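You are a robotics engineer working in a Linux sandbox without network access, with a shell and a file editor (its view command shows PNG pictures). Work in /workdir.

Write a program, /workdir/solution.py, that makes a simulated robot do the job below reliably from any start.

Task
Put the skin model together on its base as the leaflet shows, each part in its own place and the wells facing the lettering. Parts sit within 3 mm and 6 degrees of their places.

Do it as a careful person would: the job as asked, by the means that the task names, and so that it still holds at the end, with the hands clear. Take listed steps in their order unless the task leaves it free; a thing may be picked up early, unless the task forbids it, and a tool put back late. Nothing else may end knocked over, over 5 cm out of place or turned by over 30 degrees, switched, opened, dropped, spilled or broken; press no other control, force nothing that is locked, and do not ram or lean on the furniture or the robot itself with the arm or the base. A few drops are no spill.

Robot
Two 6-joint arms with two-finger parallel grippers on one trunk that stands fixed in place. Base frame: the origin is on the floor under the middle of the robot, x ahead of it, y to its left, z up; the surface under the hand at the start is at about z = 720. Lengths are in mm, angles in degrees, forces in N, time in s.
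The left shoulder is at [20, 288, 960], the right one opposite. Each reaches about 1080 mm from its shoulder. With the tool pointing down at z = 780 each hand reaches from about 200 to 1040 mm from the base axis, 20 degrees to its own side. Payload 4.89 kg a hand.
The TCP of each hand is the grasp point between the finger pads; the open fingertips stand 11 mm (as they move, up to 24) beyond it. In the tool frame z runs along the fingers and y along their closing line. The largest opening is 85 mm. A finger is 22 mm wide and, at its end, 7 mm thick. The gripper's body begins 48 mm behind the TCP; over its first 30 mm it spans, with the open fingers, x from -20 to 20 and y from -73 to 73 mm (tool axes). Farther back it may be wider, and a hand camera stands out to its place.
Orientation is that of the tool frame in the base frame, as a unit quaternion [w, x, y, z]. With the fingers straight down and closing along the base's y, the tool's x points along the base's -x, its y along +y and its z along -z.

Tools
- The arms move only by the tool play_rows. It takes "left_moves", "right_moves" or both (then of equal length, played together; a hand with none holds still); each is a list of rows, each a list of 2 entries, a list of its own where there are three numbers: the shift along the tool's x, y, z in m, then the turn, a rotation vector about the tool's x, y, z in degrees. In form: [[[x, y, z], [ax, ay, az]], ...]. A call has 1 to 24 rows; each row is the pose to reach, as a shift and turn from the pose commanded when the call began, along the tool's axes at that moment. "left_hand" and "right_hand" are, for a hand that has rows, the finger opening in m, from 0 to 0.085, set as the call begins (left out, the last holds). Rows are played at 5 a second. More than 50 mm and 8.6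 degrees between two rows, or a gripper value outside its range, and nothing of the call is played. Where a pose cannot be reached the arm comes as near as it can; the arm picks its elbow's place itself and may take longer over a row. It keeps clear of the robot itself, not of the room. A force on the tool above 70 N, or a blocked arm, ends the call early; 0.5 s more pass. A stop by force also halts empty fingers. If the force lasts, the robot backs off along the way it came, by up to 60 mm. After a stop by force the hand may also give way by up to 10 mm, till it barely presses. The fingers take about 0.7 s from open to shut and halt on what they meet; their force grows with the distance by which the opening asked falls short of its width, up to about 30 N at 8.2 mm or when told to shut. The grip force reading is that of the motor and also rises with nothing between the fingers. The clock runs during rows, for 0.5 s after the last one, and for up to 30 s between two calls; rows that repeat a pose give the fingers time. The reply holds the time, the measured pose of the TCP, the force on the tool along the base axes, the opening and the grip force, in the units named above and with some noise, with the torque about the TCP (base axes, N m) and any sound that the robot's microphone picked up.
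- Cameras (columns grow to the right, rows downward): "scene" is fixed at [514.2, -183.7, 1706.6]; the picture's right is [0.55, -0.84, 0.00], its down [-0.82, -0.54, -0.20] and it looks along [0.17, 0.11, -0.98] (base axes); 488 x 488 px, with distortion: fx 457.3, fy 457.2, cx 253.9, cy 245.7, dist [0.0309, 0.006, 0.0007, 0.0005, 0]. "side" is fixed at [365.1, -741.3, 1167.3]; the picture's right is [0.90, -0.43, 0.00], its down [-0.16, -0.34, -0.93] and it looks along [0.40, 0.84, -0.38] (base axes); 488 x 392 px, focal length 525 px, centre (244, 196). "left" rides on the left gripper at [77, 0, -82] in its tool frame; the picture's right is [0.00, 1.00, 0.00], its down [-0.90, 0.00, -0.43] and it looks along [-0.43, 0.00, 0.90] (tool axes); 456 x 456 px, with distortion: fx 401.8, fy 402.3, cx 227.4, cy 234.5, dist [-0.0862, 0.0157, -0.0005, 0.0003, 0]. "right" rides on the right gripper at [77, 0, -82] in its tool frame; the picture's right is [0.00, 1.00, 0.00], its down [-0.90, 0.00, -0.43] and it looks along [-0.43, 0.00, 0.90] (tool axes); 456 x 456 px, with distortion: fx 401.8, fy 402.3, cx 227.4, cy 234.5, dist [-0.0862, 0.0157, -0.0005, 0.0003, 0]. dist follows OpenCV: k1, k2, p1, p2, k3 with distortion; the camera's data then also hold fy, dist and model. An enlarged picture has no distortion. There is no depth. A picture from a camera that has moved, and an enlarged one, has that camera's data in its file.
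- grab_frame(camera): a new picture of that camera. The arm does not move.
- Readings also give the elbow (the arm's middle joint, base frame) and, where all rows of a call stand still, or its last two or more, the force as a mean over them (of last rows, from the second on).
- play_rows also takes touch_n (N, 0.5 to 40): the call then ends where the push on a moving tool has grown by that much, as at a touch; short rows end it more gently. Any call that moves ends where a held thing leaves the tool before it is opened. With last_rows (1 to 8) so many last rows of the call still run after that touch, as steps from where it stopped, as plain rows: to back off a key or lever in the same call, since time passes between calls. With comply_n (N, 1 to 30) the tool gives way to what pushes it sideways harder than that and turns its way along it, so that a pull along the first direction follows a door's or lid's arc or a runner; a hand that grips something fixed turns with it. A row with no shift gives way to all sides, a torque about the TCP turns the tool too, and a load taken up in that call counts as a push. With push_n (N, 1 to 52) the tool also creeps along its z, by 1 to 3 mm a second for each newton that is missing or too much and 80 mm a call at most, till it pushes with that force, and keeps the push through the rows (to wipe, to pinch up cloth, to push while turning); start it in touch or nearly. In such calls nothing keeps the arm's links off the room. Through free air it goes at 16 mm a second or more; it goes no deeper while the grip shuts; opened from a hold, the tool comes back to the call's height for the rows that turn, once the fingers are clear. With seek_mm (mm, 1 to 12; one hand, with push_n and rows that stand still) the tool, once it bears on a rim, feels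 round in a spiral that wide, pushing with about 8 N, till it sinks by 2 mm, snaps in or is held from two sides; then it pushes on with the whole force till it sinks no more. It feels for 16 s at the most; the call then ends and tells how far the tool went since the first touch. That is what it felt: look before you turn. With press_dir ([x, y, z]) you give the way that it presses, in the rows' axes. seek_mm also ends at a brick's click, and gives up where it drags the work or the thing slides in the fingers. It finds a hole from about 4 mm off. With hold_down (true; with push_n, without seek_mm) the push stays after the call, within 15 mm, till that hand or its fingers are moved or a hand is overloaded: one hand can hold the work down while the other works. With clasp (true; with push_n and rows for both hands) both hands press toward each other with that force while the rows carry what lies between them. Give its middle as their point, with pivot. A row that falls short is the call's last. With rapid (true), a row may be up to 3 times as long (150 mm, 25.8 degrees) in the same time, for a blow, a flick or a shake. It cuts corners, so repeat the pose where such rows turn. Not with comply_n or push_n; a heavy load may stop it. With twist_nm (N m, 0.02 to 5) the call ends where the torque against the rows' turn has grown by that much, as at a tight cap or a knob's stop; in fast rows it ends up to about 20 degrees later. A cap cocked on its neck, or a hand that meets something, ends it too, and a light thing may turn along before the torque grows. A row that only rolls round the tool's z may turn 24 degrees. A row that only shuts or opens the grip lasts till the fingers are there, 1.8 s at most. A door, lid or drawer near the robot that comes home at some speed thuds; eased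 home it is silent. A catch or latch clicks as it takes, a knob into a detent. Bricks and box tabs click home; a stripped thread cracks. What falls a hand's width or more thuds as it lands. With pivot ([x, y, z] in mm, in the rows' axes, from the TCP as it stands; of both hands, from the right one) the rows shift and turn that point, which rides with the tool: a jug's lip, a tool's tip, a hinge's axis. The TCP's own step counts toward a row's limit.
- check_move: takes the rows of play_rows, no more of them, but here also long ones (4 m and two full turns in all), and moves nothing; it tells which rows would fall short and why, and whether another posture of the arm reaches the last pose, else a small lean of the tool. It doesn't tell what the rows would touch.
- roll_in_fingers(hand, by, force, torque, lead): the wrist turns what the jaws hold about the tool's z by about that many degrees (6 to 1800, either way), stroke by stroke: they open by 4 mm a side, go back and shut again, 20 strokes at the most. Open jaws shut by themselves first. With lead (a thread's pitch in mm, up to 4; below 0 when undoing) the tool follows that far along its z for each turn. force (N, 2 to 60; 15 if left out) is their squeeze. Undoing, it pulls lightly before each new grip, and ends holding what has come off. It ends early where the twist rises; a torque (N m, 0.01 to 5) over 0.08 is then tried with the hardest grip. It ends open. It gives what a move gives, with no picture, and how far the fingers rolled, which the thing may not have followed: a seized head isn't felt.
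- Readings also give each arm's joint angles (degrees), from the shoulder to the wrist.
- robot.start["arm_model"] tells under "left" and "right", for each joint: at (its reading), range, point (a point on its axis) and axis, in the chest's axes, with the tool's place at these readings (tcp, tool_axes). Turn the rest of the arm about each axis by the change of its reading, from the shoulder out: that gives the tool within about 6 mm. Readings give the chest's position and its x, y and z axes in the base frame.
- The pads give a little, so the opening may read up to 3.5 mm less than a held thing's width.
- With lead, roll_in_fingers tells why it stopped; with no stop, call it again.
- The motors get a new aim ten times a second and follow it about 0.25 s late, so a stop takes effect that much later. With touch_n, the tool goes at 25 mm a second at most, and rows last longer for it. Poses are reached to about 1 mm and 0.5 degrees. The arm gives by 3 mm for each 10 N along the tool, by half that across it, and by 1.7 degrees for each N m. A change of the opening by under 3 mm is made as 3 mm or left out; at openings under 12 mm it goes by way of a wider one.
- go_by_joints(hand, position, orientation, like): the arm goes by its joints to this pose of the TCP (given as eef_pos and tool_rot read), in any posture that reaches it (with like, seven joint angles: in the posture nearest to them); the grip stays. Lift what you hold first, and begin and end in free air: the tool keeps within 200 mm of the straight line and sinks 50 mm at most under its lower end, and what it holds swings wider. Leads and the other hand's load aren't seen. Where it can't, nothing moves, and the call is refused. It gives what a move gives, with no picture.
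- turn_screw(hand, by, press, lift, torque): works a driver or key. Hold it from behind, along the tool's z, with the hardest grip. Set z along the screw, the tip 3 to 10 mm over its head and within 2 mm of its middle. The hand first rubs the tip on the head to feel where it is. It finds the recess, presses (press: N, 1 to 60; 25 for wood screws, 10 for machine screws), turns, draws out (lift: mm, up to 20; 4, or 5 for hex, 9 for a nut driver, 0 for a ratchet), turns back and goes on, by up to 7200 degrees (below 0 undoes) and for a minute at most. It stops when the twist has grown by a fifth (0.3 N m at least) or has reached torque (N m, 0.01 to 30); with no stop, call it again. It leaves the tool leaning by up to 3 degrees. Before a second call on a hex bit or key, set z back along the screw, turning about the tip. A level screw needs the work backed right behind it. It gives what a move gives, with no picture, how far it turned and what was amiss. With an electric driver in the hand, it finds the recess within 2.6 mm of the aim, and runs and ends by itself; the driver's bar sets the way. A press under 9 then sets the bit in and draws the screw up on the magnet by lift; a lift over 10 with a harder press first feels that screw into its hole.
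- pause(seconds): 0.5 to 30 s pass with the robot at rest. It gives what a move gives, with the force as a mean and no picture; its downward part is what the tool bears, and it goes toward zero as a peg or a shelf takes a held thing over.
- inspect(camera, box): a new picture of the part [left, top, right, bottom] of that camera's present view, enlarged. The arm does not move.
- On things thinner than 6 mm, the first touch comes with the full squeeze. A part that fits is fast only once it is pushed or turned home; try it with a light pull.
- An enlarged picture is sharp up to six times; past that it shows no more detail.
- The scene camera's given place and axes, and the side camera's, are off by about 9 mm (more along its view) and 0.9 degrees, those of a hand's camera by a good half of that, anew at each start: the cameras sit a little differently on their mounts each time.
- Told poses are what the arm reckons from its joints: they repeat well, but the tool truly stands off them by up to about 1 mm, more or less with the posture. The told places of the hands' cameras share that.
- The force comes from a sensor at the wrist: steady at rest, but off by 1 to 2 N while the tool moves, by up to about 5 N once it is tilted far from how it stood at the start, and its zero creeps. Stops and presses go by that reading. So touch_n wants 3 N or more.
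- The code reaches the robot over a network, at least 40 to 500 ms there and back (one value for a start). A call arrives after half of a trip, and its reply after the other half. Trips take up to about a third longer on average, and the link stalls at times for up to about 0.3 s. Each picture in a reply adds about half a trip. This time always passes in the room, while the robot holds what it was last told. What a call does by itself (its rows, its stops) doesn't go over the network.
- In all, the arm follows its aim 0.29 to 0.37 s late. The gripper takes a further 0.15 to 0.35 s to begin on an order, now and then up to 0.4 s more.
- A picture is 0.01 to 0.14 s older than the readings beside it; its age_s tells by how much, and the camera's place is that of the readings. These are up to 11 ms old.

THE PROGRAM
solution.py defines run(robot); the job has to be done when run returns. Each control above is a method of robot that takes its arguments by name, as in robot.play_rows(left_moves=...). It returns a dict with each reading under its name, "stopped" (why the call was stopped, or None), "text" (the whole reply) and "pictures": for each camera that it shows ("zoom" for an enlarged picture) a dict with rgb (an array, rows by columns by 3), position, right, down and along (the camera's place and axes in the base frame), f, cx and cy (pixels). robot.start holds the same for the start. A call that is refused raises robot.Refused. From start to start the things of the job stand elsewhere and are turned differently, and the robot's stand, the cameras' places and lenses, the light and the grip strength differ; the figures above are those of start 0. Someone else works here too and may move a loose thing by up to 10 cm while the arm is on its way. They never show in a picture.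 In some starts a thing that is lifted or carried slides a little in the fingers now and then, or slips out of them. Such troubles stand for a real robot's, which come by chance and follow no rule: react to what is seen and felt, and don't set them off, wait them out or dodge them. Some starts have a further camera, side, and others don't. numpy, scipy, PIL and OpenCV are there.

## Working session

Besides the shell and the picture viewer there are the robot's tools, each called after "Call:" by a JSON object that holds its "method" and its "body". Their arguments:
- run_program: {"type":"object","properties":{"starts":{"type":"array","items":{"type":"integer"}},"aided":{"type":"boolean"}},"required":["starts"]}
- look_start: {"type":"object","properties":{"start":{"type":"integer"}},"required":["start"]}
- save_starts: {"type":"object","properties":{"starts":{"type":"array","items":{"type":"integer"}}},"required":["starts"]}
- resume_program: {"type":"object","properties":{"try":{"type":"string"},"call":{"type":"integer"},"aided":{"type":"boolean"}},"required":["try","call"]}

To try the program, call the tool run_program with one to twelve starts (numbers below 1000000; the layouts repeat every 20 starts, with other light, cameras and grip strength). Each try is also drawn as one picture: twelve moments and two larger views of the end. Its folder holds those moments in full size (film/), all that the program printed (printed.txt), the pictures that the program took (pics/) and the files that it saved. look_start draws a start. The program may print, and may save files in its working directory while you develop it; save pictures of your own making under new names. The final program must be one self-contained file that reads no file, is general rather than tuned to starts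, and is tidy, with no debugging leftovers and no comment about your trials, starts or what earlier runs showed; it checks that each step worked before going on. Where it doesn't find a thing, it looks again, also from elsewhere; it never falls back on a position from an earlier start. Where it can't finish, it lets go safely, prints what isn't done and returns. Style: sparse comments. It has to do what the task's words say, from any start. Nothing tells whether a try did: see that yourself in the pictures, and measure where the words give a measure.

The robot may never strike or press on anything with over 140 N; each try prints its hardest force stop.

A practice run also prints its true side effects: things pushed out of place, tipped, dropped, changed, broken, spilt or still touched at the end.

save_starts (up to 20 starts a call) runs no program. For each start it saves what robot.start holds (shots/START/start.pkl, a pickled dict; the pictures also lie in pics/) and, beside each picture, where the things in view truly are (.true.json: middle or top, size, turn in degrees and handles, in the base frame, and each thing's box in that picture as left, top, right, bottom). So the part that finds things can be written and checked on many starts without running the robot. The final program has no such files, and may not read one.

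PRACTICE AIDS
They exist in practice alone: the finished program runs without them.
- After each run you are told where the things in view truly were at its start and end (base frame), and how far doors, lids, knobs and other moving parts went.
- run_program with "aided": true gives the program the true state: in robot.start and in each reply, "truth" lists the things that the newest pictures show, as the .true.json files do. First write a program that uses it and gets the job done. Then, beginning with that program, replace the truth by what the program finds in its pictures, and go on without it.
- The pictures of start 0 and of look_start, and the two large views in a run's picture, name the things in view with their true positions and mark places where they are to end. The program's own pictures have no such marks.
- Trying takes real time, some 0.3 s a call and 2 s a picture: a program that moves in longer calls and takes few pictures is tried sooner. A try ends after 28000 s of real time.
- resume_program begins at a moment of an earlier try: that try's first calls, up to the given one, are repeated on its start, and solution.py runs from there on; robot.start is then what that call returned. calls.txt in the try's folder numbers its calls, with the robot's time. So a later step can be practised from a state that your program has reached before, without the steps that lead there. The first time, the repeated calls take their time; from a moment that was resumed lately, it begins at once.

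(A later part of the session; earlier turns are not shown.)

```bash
            if r.get('pictures'):
                for nm in {t['name'] for t in r.get('truth') or []}: _D.truth[nm] = [t for t in r['truth'] if t['name'] == nm]
            if name == 'play_rows' and (r['stopped'] or 'touch_n' in kw or 'push_n' in kw or kw.get('left_hand', kw.get('right_hand')) == 0):
                h = 'left' if 'left_moves' in kw else 'right'
                _log('   play', h, r[h + '_eef_pos'], 'F', r[h + '_wrist_force'], 'w', r[h + '_width'], (r['stopped'] or '')[:70])
            return r
        return call
def _draw(view, thing, cover):
    im = np.ascontiguousarray(view.rgb.astype(np.uint8)[:, :, ::-1])
    cv2.drawContours(im, cv2.findContours(view.clear, cv2.RETR_LIST, cv2.CHAIN_APPROX_SIMPLE)[0], -1, (255, 255, 0), 1)
    pts, _, miss, w = misfit(thing, view, 0.9, cover)
    if len(pts):
        for p, m in zip(view.project(pts), miss):
            cv2.circle(im, tuple(int(v) for v in p * 8), 8, (0, 255, 0) if np.isfinite(m) else (255, 0, 255), -1, cv2.LINE_AA, 3)
    return cv2.resize(im, (456, 456))
def _err(thing):
    ts = _D.truth.get(_N.get(thing.name))
    if not ts or thing.pose is None: return ''
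    t = min(ts, key=lambda t: norm(thing.middle - t['centre']))
    return f"err {thing.middle - t['centre']} true yaw {t['yaw']} tilt {t['tilt']}"
_settle = settle
def settle(thing, views, spread, cover_of, *a, **k):
    before = thing.middle; score = _settle(thing, views, spread, cover_of, *a, **k)
    f = sys._getframe(1)
    while f.f_code.co_name in ('<listcomp>', '<genexpr>', 'measure'): f = f.f_back
    who = f.f_code.co_name
    if who not in ('weigh', 'locate'):
        _log(f'  {who} {thing.name} {score:.2f} at {thing.middle} moved {thing.middle - before} z-axis {np.degrees(np.arcsin(thing.pose[:2, 2].clip(-1,1)))} y-axis {np.degrees(np.arcsin(thing.pose[[0,2], 1].clip(-1,1)))}', _err(thing))
        if _D.pics: cv2.imwrite(f'{_D.dir}/o{_D.n:03d}_{who}.jpg', np.hstack([_draw(v, thing, cover_of(thing)) for v in views[:3]]))
    return score
def _wrap(cls, name, show):
    f = getattr(cls, name)
    def g(self, *a, **k):
        t = time.process_time(); r = f(self, *a, **k); m = show(self, r, *a)
        if m: _log(name, m, f'cpu {time.process_time() - t:.1f}')
        return r
    setattr(cls, name, g)
def _pl(p):
    if not p: return 'none'
    a, b = attitude(p.held @ p.grip.pose), attitude(p.goal @ p.grip.pose)
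    return f'{p.cost:.1f} {p.arm.side} grip {p.grip.pose[:3, 3]} open {p.grip.opening} pick {a[0][:2]} {a[1]:.0f} place {b[0][:2]} {b[1]:.0f} at {p.goal[:3, 3]}'
_wrap(Bench, 'search', lambda s, r, p, *a: f"{p.name} {None if p.pose is None else (p.middle, p.pose[2, 2].round(2))} {_err(p)}")
_wrap(Bench, 'calibrate', lambda s, r, a: f'{r[:3, 3]} {turn_of(r)} fix {a.camera.fix[:3, 3]}')
_wrap(Job, 'plan_to_seat', lambda s, r, p, *a: len(a) == 1 and f'{p.name} {_pl(r)}')
_wrap(Job, 'plan_to_spot', lambda s, r, p, *a: f'{p.name} {_pl(r)}')
_wrap(Job, 'shove', lambda s, r, p, *a: f'{p.name} {r}')
_wrap(Job, 'advance', lambda s, r, p, *a: f'{p.name} done={p.done} ' + (f'{p.off(p.goal)}' if p.done else ''))
_init = Setback.__init__
def _sb(self, *a):
    _init(self, *a); _log('SETBACK', *a)
Setback.__init__ = _sb
_run = run
def run(robot):
    rec = _Rec(robot); _D.out = _D.out or open('log.txt', 'w')
    try:
        _run(rec)
    except Exception:
        _log(traceback.format_exc()); print('CRASH', traceback.format_exc()[-300:])
    finally:
        if _D.dir == '.': pickle.dump(rec.calls, open('calls.pkl', 'wb'))
E
cat > mk.sh <<'E'
cd /workdir
python3 build.py lib.py src/e_bench.py src/f_job.py
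python3 build.py dbg.py src/e_bench.py src/f_job.py dev/debug.py
if [ "$1" = final ]; then cp lib.py solution.py; else cp dbg.py solution.py; fi
python3 -m pyflakes lib.py 2>/dev/null; python3 -c "import lib"
E
sh mk.sh; cat > dev/t_plan.py <<'E'
from util import *
import dbg
from dbg import *
from dbg import _N,_pl
dbg._D.out=open('/dev/null','w')
only=[int(a) for a in sys.argv[1:]]
for s,log in logs(only):
    class R: start=log['start']
    J=Job(R); T=truth(log); by=np.mean([t['centre'][1] for t in T if t['name'].startswith('model')])
    J.base.pose=frame((705,by,728)); J.board.pose=frame((765,by,720))
    hairs=sorted([t for t in T if t['name']=='hair follicle'],key=lambda t:t['centre'][1])
    for p in J.parts:
        t=[t for t in T if t['name']==_N[p.name]][0] if 'hair' not in p.name else hairs['left' in p.name]
        p.pose=frame(t['centre'],(t['yaw']+(90 if p.shape.kind=='layer' else 0))*Z)@frame(turn=t['tilt']*X)@frame(-p.shape.middle)
    print('==',s)
    for p in J.parts:
        t0=time.time(); r=J.plan_to_seat(p,p.pose)
        if only or not r or r.cost>2.2: print('  ',p.name,_pl(r),'%.1fs'%(time.time()-t0))
        if not r and p.shape.kind=='peg': print('     spot',_pl(J.plan_to_spot(p)),'%.1fs'%(time.time()-t0))
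        elif not r:
            J.park=lambda a:0; J.approach=lambda *a:0
            def mv(a,*st,**k):
                if k: print('     shove',a.side,st[0][:3,3],attitude(st[0]),'%.1fs'%(time.time()-t0))
                return True
            Arm.move=mv; J.shove(p)
        p.pose=p.goal; p.done=True
E
cd dev && python3 t_plan.py 0 9 19
```

```text
== 0
   fat layer 0.4 left grip [ 0.   0.  25.9] open 68.0 pick [-0. -0.] -90 place [-0. -0.] -90 at [705. -10. 750.] 0.1s
   artery 1.5 left grip [ 0.   0.  26.3] open 20.0 pick [-0. -0.] 0 place [ 0. -0.] -0 at [705.    6.  776.3] 0.1s
   vein 1.5 right grip [ 0.   0.  26.3] open 20.0 pick [-0. -0.] 0 place [ 0. -0.] -0 at [705.  -26.  776.3] 0.1s
   dermis 0.6 right grip [ 0.   0.  35.9] open 68.0 pick [-0.  0.] 92 place [-0.  0.] 90 at [705. -10. 776.] 0.1s
   sweat gland 0.8 right grip [ 0.   0.  49.7] open 15.3 pick [-0.  0.] 45 place [-0.  0.] 90 at [682.5   4.  790. ] 0.1s
   nerve ending 0.8 left grip [ 0.   0.  49.7] open 15.3 pick [ 0. -0.] -30 place [-0. -0.] -90 at [682.5 -24.  790. ] 0.0s
   left hair 0.1 left grip [ 0.   0.  60.2] open 15.3 pick [ 0. -0.] -30 place [-0. -0.] -90 at [682.5  32.  790. ] 0.0s
   right hair 0.1 right grip [ 0.   0.  60.2] open 15.3 pick [0. 0.] 30 place [-0.  0.] 90 at [682.5 -52.  790. ] 0.0s
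   epidermis none 0.5s
     shove left [804.3  85.  755.2] (array([ 0.,  8., -0.]), np.float64(-0.0)) 8.2s
     shove left [804.3 -27.  755.2] (array([ 0.,  8., -0.]), np.float64(-0.0)) 8.2s
== 9
   fat layer 0.4 left grip [ 0.   0.  25.9] open 68.0 pick [-0. -0.] -90 place [-0. -0.] -90 at [705.  90. 750.] 0.1s
   artery 1.5 left grip [ 0.   0.  26.3] open 20.0 pick [-0. -0.] 0 place [ 0. -0.] -0 at [705.  106.  776.3] 0.1s
   vein 1.5 right grip [ 0.   0.  26.3] open 20.0 pick [-0. -0.] 0 place [ 0. -0.] -0 at [705.   74.  776.3] 0.1s
   dermis 0.2 left grip [ 0.   0.  35.9] open 68.0 pick [-0. -0.] -81 place [-0. -0.] -90 at [705.  90. 776.] 0.1s
   sweat gland none 0.1s
     spot 8.2 right grip [  0.  -20.1  46. ] open 15.3 pick [40.  0.] 90 place [ 0. 50.] -0 at [525. -70. 720.] 0.1s
   nerve ending 0.8 left grip [ 0.   0.  49.7] open 15.3 pick [ 0. -0.] -30 place [-0. -0.] -90 at [682.5  76.  790. ] 0.0s
   left hair 0.1 left grip [ 0.   0.  60.2] open 15.3 pick [ 0. -0.] -30 place [-0. -0.] -90 at [682.5 132.  790. ] 0.0s
   right hair 0.1 right grip [ 0.   0.  60.2] open 15.3 pick [0. 0.] 30 place [-0.  0.] 90 at [682.5  48.  790. ] 0.0s
   epidermis none 0.5s
     shove left [804.3  -5.  755.2] (array([ 0.,  8., -0.]), np.float64(-0.0)) 8.2s
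     shove left [804.3 107.  755.2] (array([ 0.,  8., -0.]), np.float64(-0.0)) 8.2s
== 19
   fat layer 0.7 left grip [ 0.   0.  25.9] open 68.0 pick [0. 0.] 89 place [-0. -0.] -90 at [705.  40. 750.] 0.1s
   artery 1.5 left grip [ 0.   0.  26.3] open 20.0 pick [-0. -0.] 0 place [ 0. -0.] -0 at [705.   56.  776.3] 0.1s
   vein 1.5 right grip [ 0.   0.  26.3] open 20.0 pick [-0. -0.] 0 place [ 0. -0.] -0 at [705.   24.  776.3] 0.1s
   dermis 0.8 left grip [ 0.  -3.5 37.5] open 68.0 pick [-10.   -0.5] -87 place [10. -0.] 90 at [705.  40. 776.] 0.1s
   sweat gland 0.9 right grip [ 0.   0.  49.7] open 15.3 pick [-0.  0.] 75 place [-0.  0.] 90 at [682.5  54.  790. ] 0.1s
   nerve ending 0.8 left grip [ 0.   0.  49.7] open 15.3 pick [ 0. -0.] -30 place [-0. -0.] -90 at [682.5  26.  790. ] 0.0s
   left hair 0.1 left grip [ 0.   0.  60.2] open 15.3 pick [ 0. -0.] -30 place [-0. -0.] -90 at [682.5  82.  790. ] 0.0s
   right hair 0.1 right grip [ 0.   0.  60.2] open 15.3 pick [0. 0.] 30 place [-0.  0.] 90 at [682.5  -2.  790. ] 0.0s
   epidermis none 0.5s
     shove left [804.3 -55.  755.2] (array([ 0.,  8., -0.]), np.float64(-0.0)) 8.1s
     shove left [804.3  57.  755.2] (array([ 0.,  8., -0.]), np.float64(-0.0)) 8.1s
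```

```bash
cd /workdir && cat mk.sh && wc -l src/*.py dev/*.py && cat src/a_geom.py src/b_shapes.py
```

```text
cd /workdir
python3 build.py lib.py src/e_bench.py src/f_job.py
python3 build.py dbg.py src/e_bench.py src/f_job.py dev/debug.py
if [ "$1" = final ]; then cp lib.py solution.py; else cp dbg.py solution.py; fi
python3 -m pyflakes lib.py 2>/dev/null; python3 -c "import lib"
  175 src/a_geom.py
  280 src/b_shapes.py
  309 src/c_vision.py
   93 src/d_arm.py
  229 src/e_bench.py
  280 src/f_job.py
   45 dev/collect.py
   75 dev/debug.py
   26 dev/t_cal.py
   40 dev/t_find.py
   26 dev/t_plan.py
   34 dev/util.py
 1612 total
"""Put the skin model together on its base.

Every thing is known by its shape and found by fitting that shape to camera pictures.
Lengths are in mm, angles in degrees; a pose is a 4 x 4 matrix in the base frame.
"""
from collections import namedtuple
from functools import partial
from itertools import permutations, product

import cv2
import numpy as np
from scipy.spatial.transform import Rotation

X, Y, Z = np.eye(3)
NONE = np.zeros(3)
TABLE = 720.0
BOARD_HEIGHT, BASE_HEIGHT, POST_TOP = 8.0, 22.0, 96.0
POSTS = ((12, 64), (12, -64))
WELLS = ((-22.5, 42), (-22.5, 14), (-22.5, -14), (-22.5, -42))
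WELL_DEPTH = 24.0
GROOVES = (16, -16)
BOARD_AHEAD = 60.0
LEAFLET_FOOT, LEAFLET_LEAN, LEAFLET = 177.0, 25.0, (0, 30, -215, 215, 0, 300)
CLUTTER_HEIGHT = 62.0
STEM = 4.3
OPEN = 85.0

# Hue, its tolerance and the least saturation.
HUES = {
    "red": (2, 13, 0.45), "blue": (215, 20, 0.4), "teal": (175, 22, 0.25), "purple": (278, 26, 0.27),
    "yellow": (51, 12, 0.35), "pink": (358, 17, 0.12), "tan": (29, 9, 0.25),
}


class Setback(Exception):
    """A step did not work; the part has to be looked for and tried again."""


# Geometry

def frame(at=NONE, turn=NONE):
    at, turn = np.broadcast_arrays(np.asarray(at, float), np.asarray(turn, float))
    pose = np.zeros(at.shape[:-1] + (4, 4))
    pose[..., :3, :3] = Rotation.from_rotvec(np.radians(turn)).as_matrix()
    pose[..., :3, 3] = at
    pose[..., 3, 3] = 1
    return pose


def from_axes(at, x, y, z):
    return frame(at, turn_of(np.column_stack([x, y, z])))


def turn_of(pose):
    return Rotation.from_matrix(pose[..., :3, :3]).as_rotvec(degrees=True)


def inv(pose):
    return np.linalg.inv(pose)


def norm(v):
    return np.linalg.norm(v, axis=-1)


def unit(v):
    return v / np.maximum(norm(v), 1e-9)[..., None]


def angle(a, b):
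    return np.degrees(np.arccos(np.clip(np.sum(a * b, axis=-1), -1, 1)))


def ramp(value, low, high):
    return np.clip((value - low) / (high - low), 0, 1)


def carry(pose, points):
    return np.asarray(points) @ pose[..., :3, :3].swapaxes(-1, -2) + pose[..., :3, 3]


def raised(pose, height):
    return frame(height * Z) @ pose


DOWN = frame(turn=180 * Y)


def attitude(tool):
    """Split a tool's orientation into its lean from straight down and its yaw."""
    lean = unit(np.cross(-Z, tool[..., :3, 2])) * angle(-Z, tool[..., :3, 2])[..., None]
    level = frame(turn=-lean) @ tool
    return lean, np.degrees(np.arctan2(-level[..., 0, 1], level[..., 1, 1]))


def blend(a, b, shares):
    """Tool poses between two; the yaw never passes through the wrist's dead side."""
    (lean_a, yaw_a), (lean_b, yaw_b) = attitude(a), attitude(b)
    s = np.asarray(shares)[:, None]
    leaned = frame(a[:3, 3] + s * (b[:3, 3] - a[:3, 3]), lean_a + s * (lean_b - lean_a))
    return leaned @ frame(turn=(yaw_a + s * (yaw_b - yaw_a)) * Z) @ DOWN


def between(a, b, step):
    """Evenly spaced tool poses from one to the other, both included."""
    (lean_a, yaw_a), (lean_b, yaw_b) = attitude(a), attitude(b)
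    turn = abs(yaw_b - yaw_a) + norm(lean_b - lean_a)
    return blend(a, b, np.linspace(0, 1, int(max(norm(b[:3, 3] - a[:3, 3]) / step, turn / 8.3)) + 2))


def boxes(pose, blocks):
    """Blocks (x0, x1, y0, y1, z0, z1) at a pose, each as rows: three axes, centre, half size."""
    limits = np.reshape(blocks, (-1, 3, 2))
    out = np.empty((len(limits), 5, 3))
    out[:, :3] = pose[:3, :3].T
    out[:, 3] = carry(pose, limits.mean(axis=2))
    out[:, 4] = np.ptp(limits, axis=2) / 2
    return out


def corners(solid):
    signs = np.array(list(product((-1, 1), repeat=3)))
    return solid[:, None, 3] + (signs * solid[:, None, 4]) @ solid[:, :3]


def gaps(first, second):
    """Separation of each box of the first set from each of the second; negative where they overlap."""
    a, b = np.broadcast_arrays(first[:, None], second[None])
    crossed = np.cross(a[:, :, :3, None], b[:, :, None, :3]).reshape(*a.shape[:2], 9, 3)
    crossed = np.where(norm(crossed)[..., None] > 1e-3, unit(crossed), Z)
    axes = np.concatenate([a[:, :, :3], b[:, :, :3], crossed], axis=2)
    gap = np.abs(axes @ (a[:, :, 3] - b[:, :, 3])[..., None])
    for box in (a, b):
        gap -= np.abs(axes @ box[:, :, :3].swapaxes(2, 3)) @ box[:, :, 4, :, None]
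    return gap.max(axis=(2, 3))


def clearance(solid, obstacles):
    """The least gap between two sets of boxes, up to 40."""
    points, others = corners(solid).reshape(-1, 3), corners(obstacles)
    apart = np.maximum(others.min(axis=1) - points.max(axis=0), points.min(axis=0) - others.max(axis=1))
    return gaps(solid, obstacles[apart.max(axis=1) < 40]).min(initial=40)


def first_hit(eye, points, solid, shrink=0.0):
    """The share of the way from the eye to each point at which a box is met, or infinity."""
    start = np.einsum("bij,bj->bi", solid[:, :3], eye - solid[:, 3])
    way = np.einsum("bij,nj->nbi", solid[:, :3], points - eye) + 1e-9
    half = solid[:, 4] - shrink
    one, two = (-half - start) / way, (half - start) / way
    enter, leave = np.minimum(one, two).max(axis=2), np.maximum(one, two).min(axis=2)
    return np.where((enter < leave) & (enter > 0), enter, np.inf).min(axis=1, initial=np.inf)


def finger_length(width):
    return np.sqrt(57 ** 2 - ((width - 12) / 2) ** 2) - 32.7


def finger_blocks(width):
    tip, face = finger_length(width), width / 2
    finger = ((11, 0, 7.5, 0, 38), (7.5, 7.5, 13.5, 6, 38), (15, 0, 31, 38, 58), (20, -8, 12, 42, 58))
    return [(-half, half, side * (face + inner), side * (face + outer), tip - far, tip - near)
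            for half, inner, outer, near, far in finger for side in (1, -1)]


def palm_blocks(width):
    tip, links, knuckles = finger_length(width), min(width / 2 + 44, 74), min(width / 6 + 65, 74)
    return [(-20, 20, -links, links, tip - 75, tip - 58), (-20, 20, -knuckles, knuckles, -100, tip - 75),
            (-58, 42, -42, 42, -170, -82), (62, 108, -16, 16, -125, -78)]


def hand_blocks(width):
    return finger_blocks(width) + palm_blocks(width)


# Shapes

Grip = namedtuple("Grip", "pose span opening cost")


class Shape:
    """What a thing looks like, the room it takes and the ways to hold it.

    A mark is a row: point, tangent, two normals that both have to face the eye, the radius by
    which a round outline stands off the point, and a weight. Edges are marks; so is paint,
    where a negative weight means that the colour must be absent.
    """

    def __init__(self, kind, size, spacing):
        self.kind, self.size, self.spacing = kind, np.array(size, float), spacing
        self.middle = self.size[2] / 2 * Z
        self.radius = norm(self.size) / 2
        self.blocks = [(-size[0] / 2, size[0] / 2, -size[1] / 2, size[1] / 2, 0, size[2])]
        self.edges = np.empty((0, 14))
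        self.paint = {}
        self.anchors = []
        self.grips = []
        self.axis = None
        self.least = {"layer": 0.68, "vessel": 0.62}.get(kind, 0.5)
        self.drop = {"vessel": 6.5, "peg": 2.0}.get(kind, 0.0)

    @staticmethod
    def marks(points, tangent, face=NONE, other=NONE, bulge=0.0, weight=1.0):
        rows = np.empty((len(points), 14))
        rows[:, 0:3], rows[:, 3:6], rows[:, 6:9], rows[:, 9:12] = points, tangent, face, other
        rows[:, 12], rows[:, 13] = bulge, weight
        return rows

    def along(self, a, b, **looks):
        a, b = np.array(a, float), np.array(b, float)
        count = max(2, round(norm(b - a) / self.spacing))
        return self.marks(a + np.outer((np.arange(count) + 0.5) / count, b - a), unit(b - a), **looks)

    def line(self, a, b, **looks):
        self.edges = np.vstack([self.edges, self.along(a, b, **looks)])

    def tube(self, a, b, radius, **looks):
        for side in (1, -1):
            self.line(a, b, bulge=side * radius, **looks)

    def ring(self, centre, radius, face, rim=False, weight=1.0):
        turns = np.linspace(0, 2 * np.pi, 16, endpoint=False)
        out = np.outer(np.cos(turns), X) + np.outer(np.sin(turns), np.cross(face, X))
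        for sides in ((face, NONE), (-face, out))[:1 + rim]:
            rows = self.marks(np.array(centre) + radius * out, np.cross(face, out), *sides, weight=weight)
            self.edges = np.vstack([self.edges, rows])

    def outline(self, rounding=0.0, side_weight=1.0):
        half = self.size / 2 - rounding
        for a, b in permutations((X, Y, Z, -X, -Y, -Z), 2):
            if a @ b == 0:
                centre, way = self.middle + (a + b) * half, np.cross(a, b) * half
                self.line(centre - way, centre + way, face=a, other=-b if rounding else NONE,
                          bulge=rounding, weight=1 if a[2] else side_weight)

    def notch(self, centre, half):
        self.edges = self.edges[np.any(np.abs(self.edges[:, :3] - centre) > half, axis=1)]

    def stripe(self, colour, a, b, **looks):
        self.paint[colour] = np.vstack([self.paint.get(colour, self.edges[:0]), self.along(a, b, **looks)])

    def tube_paint(self, colour, a, b, radius):
        for side in (1, -1):
            self.stripe(colour, a, b, bulge=side * radius * 0.5)
            self.stripe(colour, a, b, bulge=side * (radius + 3), weight=-0.5)

    def grip(self, tip, closing, pointing, span, play, cost):
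        for y in (closing, -closing):
            pose = from_axes(tip - finger_length(span) * pointing, np.cross(y, pointing), y, pointing)
            self.grips.append(Grip(pose, span, span + play, cost))

    def bar_grips(self, depths, plays, shifts):
        for depth, play, shift, lean in product(depths, plays, shifts, range(-30, 31, 10)):
            sin, cos = np.sin(np.radians(lean)), np.cos(np.radians(lean))
            tip = shift * Y + (self.size[2] - depth + 11 * abs(sin)) * Z
            cost = 2.5 * (depth < depths[0]) + 0.3 * (play < plays[0]) + (shift / 20) ** 2
            self.grip(tip, X, sin * Y - cos * Z, self.size[0], play, cost)

    def equals(self, pose):
        """All poses in which the thing looks and fits the same."""
        if self.axis is None:
            return pose[None]
        level = np.cross(pose[2, :3], self.axis)
        spin = np.degrees(np.arctan2(level @ np.cross(self.axis, X), level @ X))
        if norm(level) < 0.1:
            spin = -np.degrees(np.arctan2(pose[1, 0], pose[0, 0]))
        spins = frame(turn=np.outer(spin + np.arange(0, 360, 15), self.axis))
        if self.kind == "vessel":
            spins = np.concatenate([spins, spins @ frame(turn=180 * Z)])
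        return pose @ frame(self.middle) @ spins @ frame(-self.middle)

    def rests(self):
        """The ways it can lie on a level surface, with its middle above the origin."""
        turns = {"layer": (NONE, 180 * Y, 90 * Y, -90 * Y), "peg": (NONE, 90 * X)}.get(self.kind, (NONE,))
        turned = [frame(turn=turn) @ frame(-self.middle) for turn in turns]
        return [raised(pose, abs(pose[2, :3] @ self.size) / 2) for pose in turned]


def board_shape():
    shape = Shape("fixture", (310, 500, BOARD_HEIGHT), 12)
    shape.outline(rounding=1.5)
    shape.blocks += [(-116, -94, y - 11, y + 11, 8, 17) for y in (-225, -175, 175, 225)]
    shape.blocks += [(x - 4, x + 4, y - 12, y + 12, 8, 22) for x in (-45, 15) for y in (-200, 200)]
    for y in (-240, -115, 115, 240):
        shape.stripe("dark", (-145, y, 8), (30, y, 8))
    return shape


def base_shape():
    shape = Shape("fixture", (110, 190, BASE_HEIGHT), 4)
    shape.outline(rounding=3.8, side_weight=0.3)
    for x, y in POSTS:
        shape.tube((x, y, BASE_HEIGHT + 4), (x, y, POST_TOP - 3), 4)
        shape.ring((x, y, POST_TOP), 2.1, Z, weight=0.5)
        shape.blocks.append((x - 4, x + 4, y - 4, y + 4, BASE_HEIGHT, POST_TOP))
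    for x in (-32, 45):
        shape.stripe("pale", (x, -88, BASE_HEIGHT), (x, 88, BASE_HEIGHT))
    for a, b in (((-70, -95), (-70, 95)), ((-55, 110), (55, 110)), ((-55, -110), (55, -110))):
        shape.stripe("dark", (*a, 0), (*b, 0))
    return shape


def layer_shape(height, colour):
    shape = Shape("layer", (56, 152, height), 4)
    shape.outline(side_weight=0.3)
    for face, level in ((Z, height), (-Z, 0)):
        for x, y in POSTS:
            shape.ring((x, y, level - 0.7 * face[2]), 4.5, face)
        for x in (-8, 22):
            shape.stripe(colour, (x, -72, level), (x, 72, level), face=face)
    for face in (X, -X):
        shape.stripe(colour, shape.middle + 28 * face - 72 * Y, shape.middle + 28 * face + 72 * Y,
                     face=face, weight=0.3)
    shape.bar_grips((min(height - 3, 20), 9), (12, 7), (0, 14, -14, 28, -28))
    shape.anchors = [("hole", 4.5, [(x, y, z) for x, y in POSTS for z in (height, 0)]),
                     (colour, height / 2, [(0, y, height / 2) for y in range(-56, 57, 28)])]
    return shape


def fat_shape():
    shape = layer_shape(26, "yellow")
    for y in GROOVES:
        shape.notch((0, y, 26), (30, 7, 1))
        for side in (-6.3, 6.3):
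            shape.line((-28, y + side, 26), (28, y + side, 26), face=Z)
    return shape


def dermis_shape():
    shape = layer_shape(36, "pink")
    for y in GROOVES:
        shape.notch((0, y, 0), (30, 7, 1))
        for side in (-6.3, 6.3):
            shape.line((-28, y + side, 0), (28, y + side, 0), face=-Z)
    for x, y in WELLS:
        shape.ring((x, y, 35.2), 7.5, Z, weight=1.3)
        shape.notch((-30, y, 36), (2.5, 7, 1))
        for side in (-4.9, 4.9):
            shape.line((-28, y + side, 14), (-28, y + side, 34), face=-X, weight=0.4)
    return shape


def epidermis_shape():
    shape = layer_shape(13, "tan")
    for x, y in WELLS:
        shape.ring((x, y, 12.4), 3.5, Z)
        shape.ring((x, y, 0.6), 3.5, -Z)
    return shape


def vessel_shape(colour):
    shape = Shape("vessel", (12, 84, 12), 3)
    shape.axis = Y
    shape.tube((0, -41, 6), (0, 41, 6), 6)
    shape.tube_paint(colour, (0, -40, 6), (0, 40, 6), 6)
    for end in (1, -1):
        shape.ring((0, 41.6 * end, 6), 5.8, end * Y, rim=True, weight=1.5)
        shape.stripe(colour, (0, 50 * end, 6), (0, 59 * end, 6), weight=-2)
    shape.anchors = [(colour, 6, [(0, y, 6) for y in range(-32, 33, 16)])]
    shape.bar_grips((10,), (8,), (0, 20, -20, 42, -42))
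    return shape


def peg_shape(height, colour, stem_colour, profile, collar):
    shape = Shape("peg", (14, 14, height), 1.5)
    shape.axis = Z
    shape.blocks = [(-7, 7, -7, 7, 0, 21.5), (-2.2, 2.2, -2.2, 2.2, 21.5, height)]
    for z in np.arange(profile[0][0], profile[0][-1], 3):
        shape.tube(z * Z, (z + 3) * Z, np.interp(z + 1.5, *profile))
    shape.tube(24 * Z, (height - 2) * Z, STEM / 2)
    shape.ring(1.2 * Z, profile[1][0], -Z, rim=True)
    shape.ring(21.4 * Z, collar, Z, rim=True, weight=0.6)
    shape.ring((height - 1.3) * Z, 1.9, Z, rim=True, weight=0.3)
    shape.tube_paint(colour, 3 * Z, 20 * Z, 7)
    shape.stripe(stem_colour, 25 * Z, (height - 2) * Z)
    shape.anchors = [(colour, 7, [(0, 0, z) for z in (8, 12, 16, 20)])]
    if stem_colour == colour:
        shape.stripe(colour, (height + 4) * Z, (height + 13) * Z, weight=-3)
        shape.stripe(colour, -7 * Z, -10 * Z, weight=-3)
    else:
        shape.anchors.append(("hole", 2.5, [(0, 0, z) for z in range(26, height, 8)]))
    for lean in (0, 15, 40, 50, 70, 90):
        sin, cos = np.sin(np.radians(lean)), np.cos(np.radians(lean))
        beyond = 11 * cos if lean < 35 else 5.5
        start = max(25.5 if lean < 35 else 24, height - 32)
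        corner = beyond * Y + (start + min((beyond + 7) * sin / max(cos, 0.01), 22 * sin)) * Z
        shape.grip(corner - 11 * (cos * Y + sin * Z), X, sin * Y - cos * Z, STEM, 11, lean / 200)
    return shape


class Thing:
    """A shape at a pose. A part also has a seat on a host, and heights at which it engages."""

    def __init__(self, name, shape, host=None, seat=None, stages=()):
        self.name, self.shape = name, shape
        self.host, self.seat, self.stages = host, seat, stages
        self.pose = None
        self.done = False
        self.mistaken = []
        self.blocked = []

    @property
    def middle(self):
        return carry(self.pose, self.shape.middle)

    @property
    def solid(self):
        return boxes(self.pose, self.shape.blocks)

    @property
    def goal(self):
        return self.host.pose @ self.seat

    def surroundings(self, margin):
        return corners(self.solid + np.outer((0, 0, 0, 0, margin), X + Y + Z))

    def nearest(self, pose):
        """Of all poses that equal this one, that which takes the least turn to reach."""
        if self.shape.axis is None:
            return pose
        now, wanted = self.pose[:3, :3] @ self.shape.axis, pose[:3, :3] @ self.shape.axis
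        if self.shape.kind == "vessel" and now @ wanted < 0:
            wanted = -wanted
        turn = unit(np.cross(now, wanted)) * angle(now, wanted)
        return frame(carry(pose, self.shape.middle), turn) @ frame(-self.middle) @ self.pose

    def off(self, pose):
        """The shift and the angle between where it is and that pose."""
        return self.middle - carry(pose, self.shape.middle), norm(turn_of(self.pose @ inv(self.nearest(pose))))

    def seated(self):
        if self.host.host and not self.host.done:
            return False
        shift, turn = self.off(self.goal)
        return norm(shift) < 2.2 and turn < 4.5


def leaflet_parts(base):
    """The parts in the leaflet's order; the wells read HAIR SWEAT NERVE HAIR."""
    post = POST_TOP - BASE_HEIGHT
    fat = Thing("fat layer", fat_shape(), base, frame(BASE_HEIGHT * Z), (post,))
    dermis = Thing("dermis", dermis_shape(), base, frame((BASE_HEIGHT + 26) * Z), (post - 26,))
    epidermis = Thing("epidermis", epidermis_shape(), base, frame((BASE_HEIGHT + 62) * Z),
                      (68 - WELL_DEPTH, post - 62))
    vessels = [Thing(name, vessel_shape(colour), fat, frame((0, y, 19.8), 90 * Z), (6,))
               for name, colour, y in zip(("artery", "vein"), ("red", "blue"), GROOVES)]
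    hair = peg_shape(68, "pale", "dark", ((3, 6, 12, 18, 21), (6.8, 7, 5.8, 6.8, 7)), 7)
    gland = peg_shape(46, "teal", "teal", ((2, 17), (6.55, 6.55)), 5)
    nerve = peg_shape(40, "purple", "purple", ((2, 20), (6.6, 6.6)), 6.8)
    pegs = [Thing(name, shape, dermis, frame((*WELLS[well], 36 - WELL_DEPTH)), (WELL_DEPTH,))
            for name, shape, well in (("sweat gland", gland, 1), ("nerve ending", nerve, 2),
                                      ("left hair", hair, 0), ("right hair", hair, 3))]
    return [fat, *vessels, dermis, *pegs, epidermis]
```

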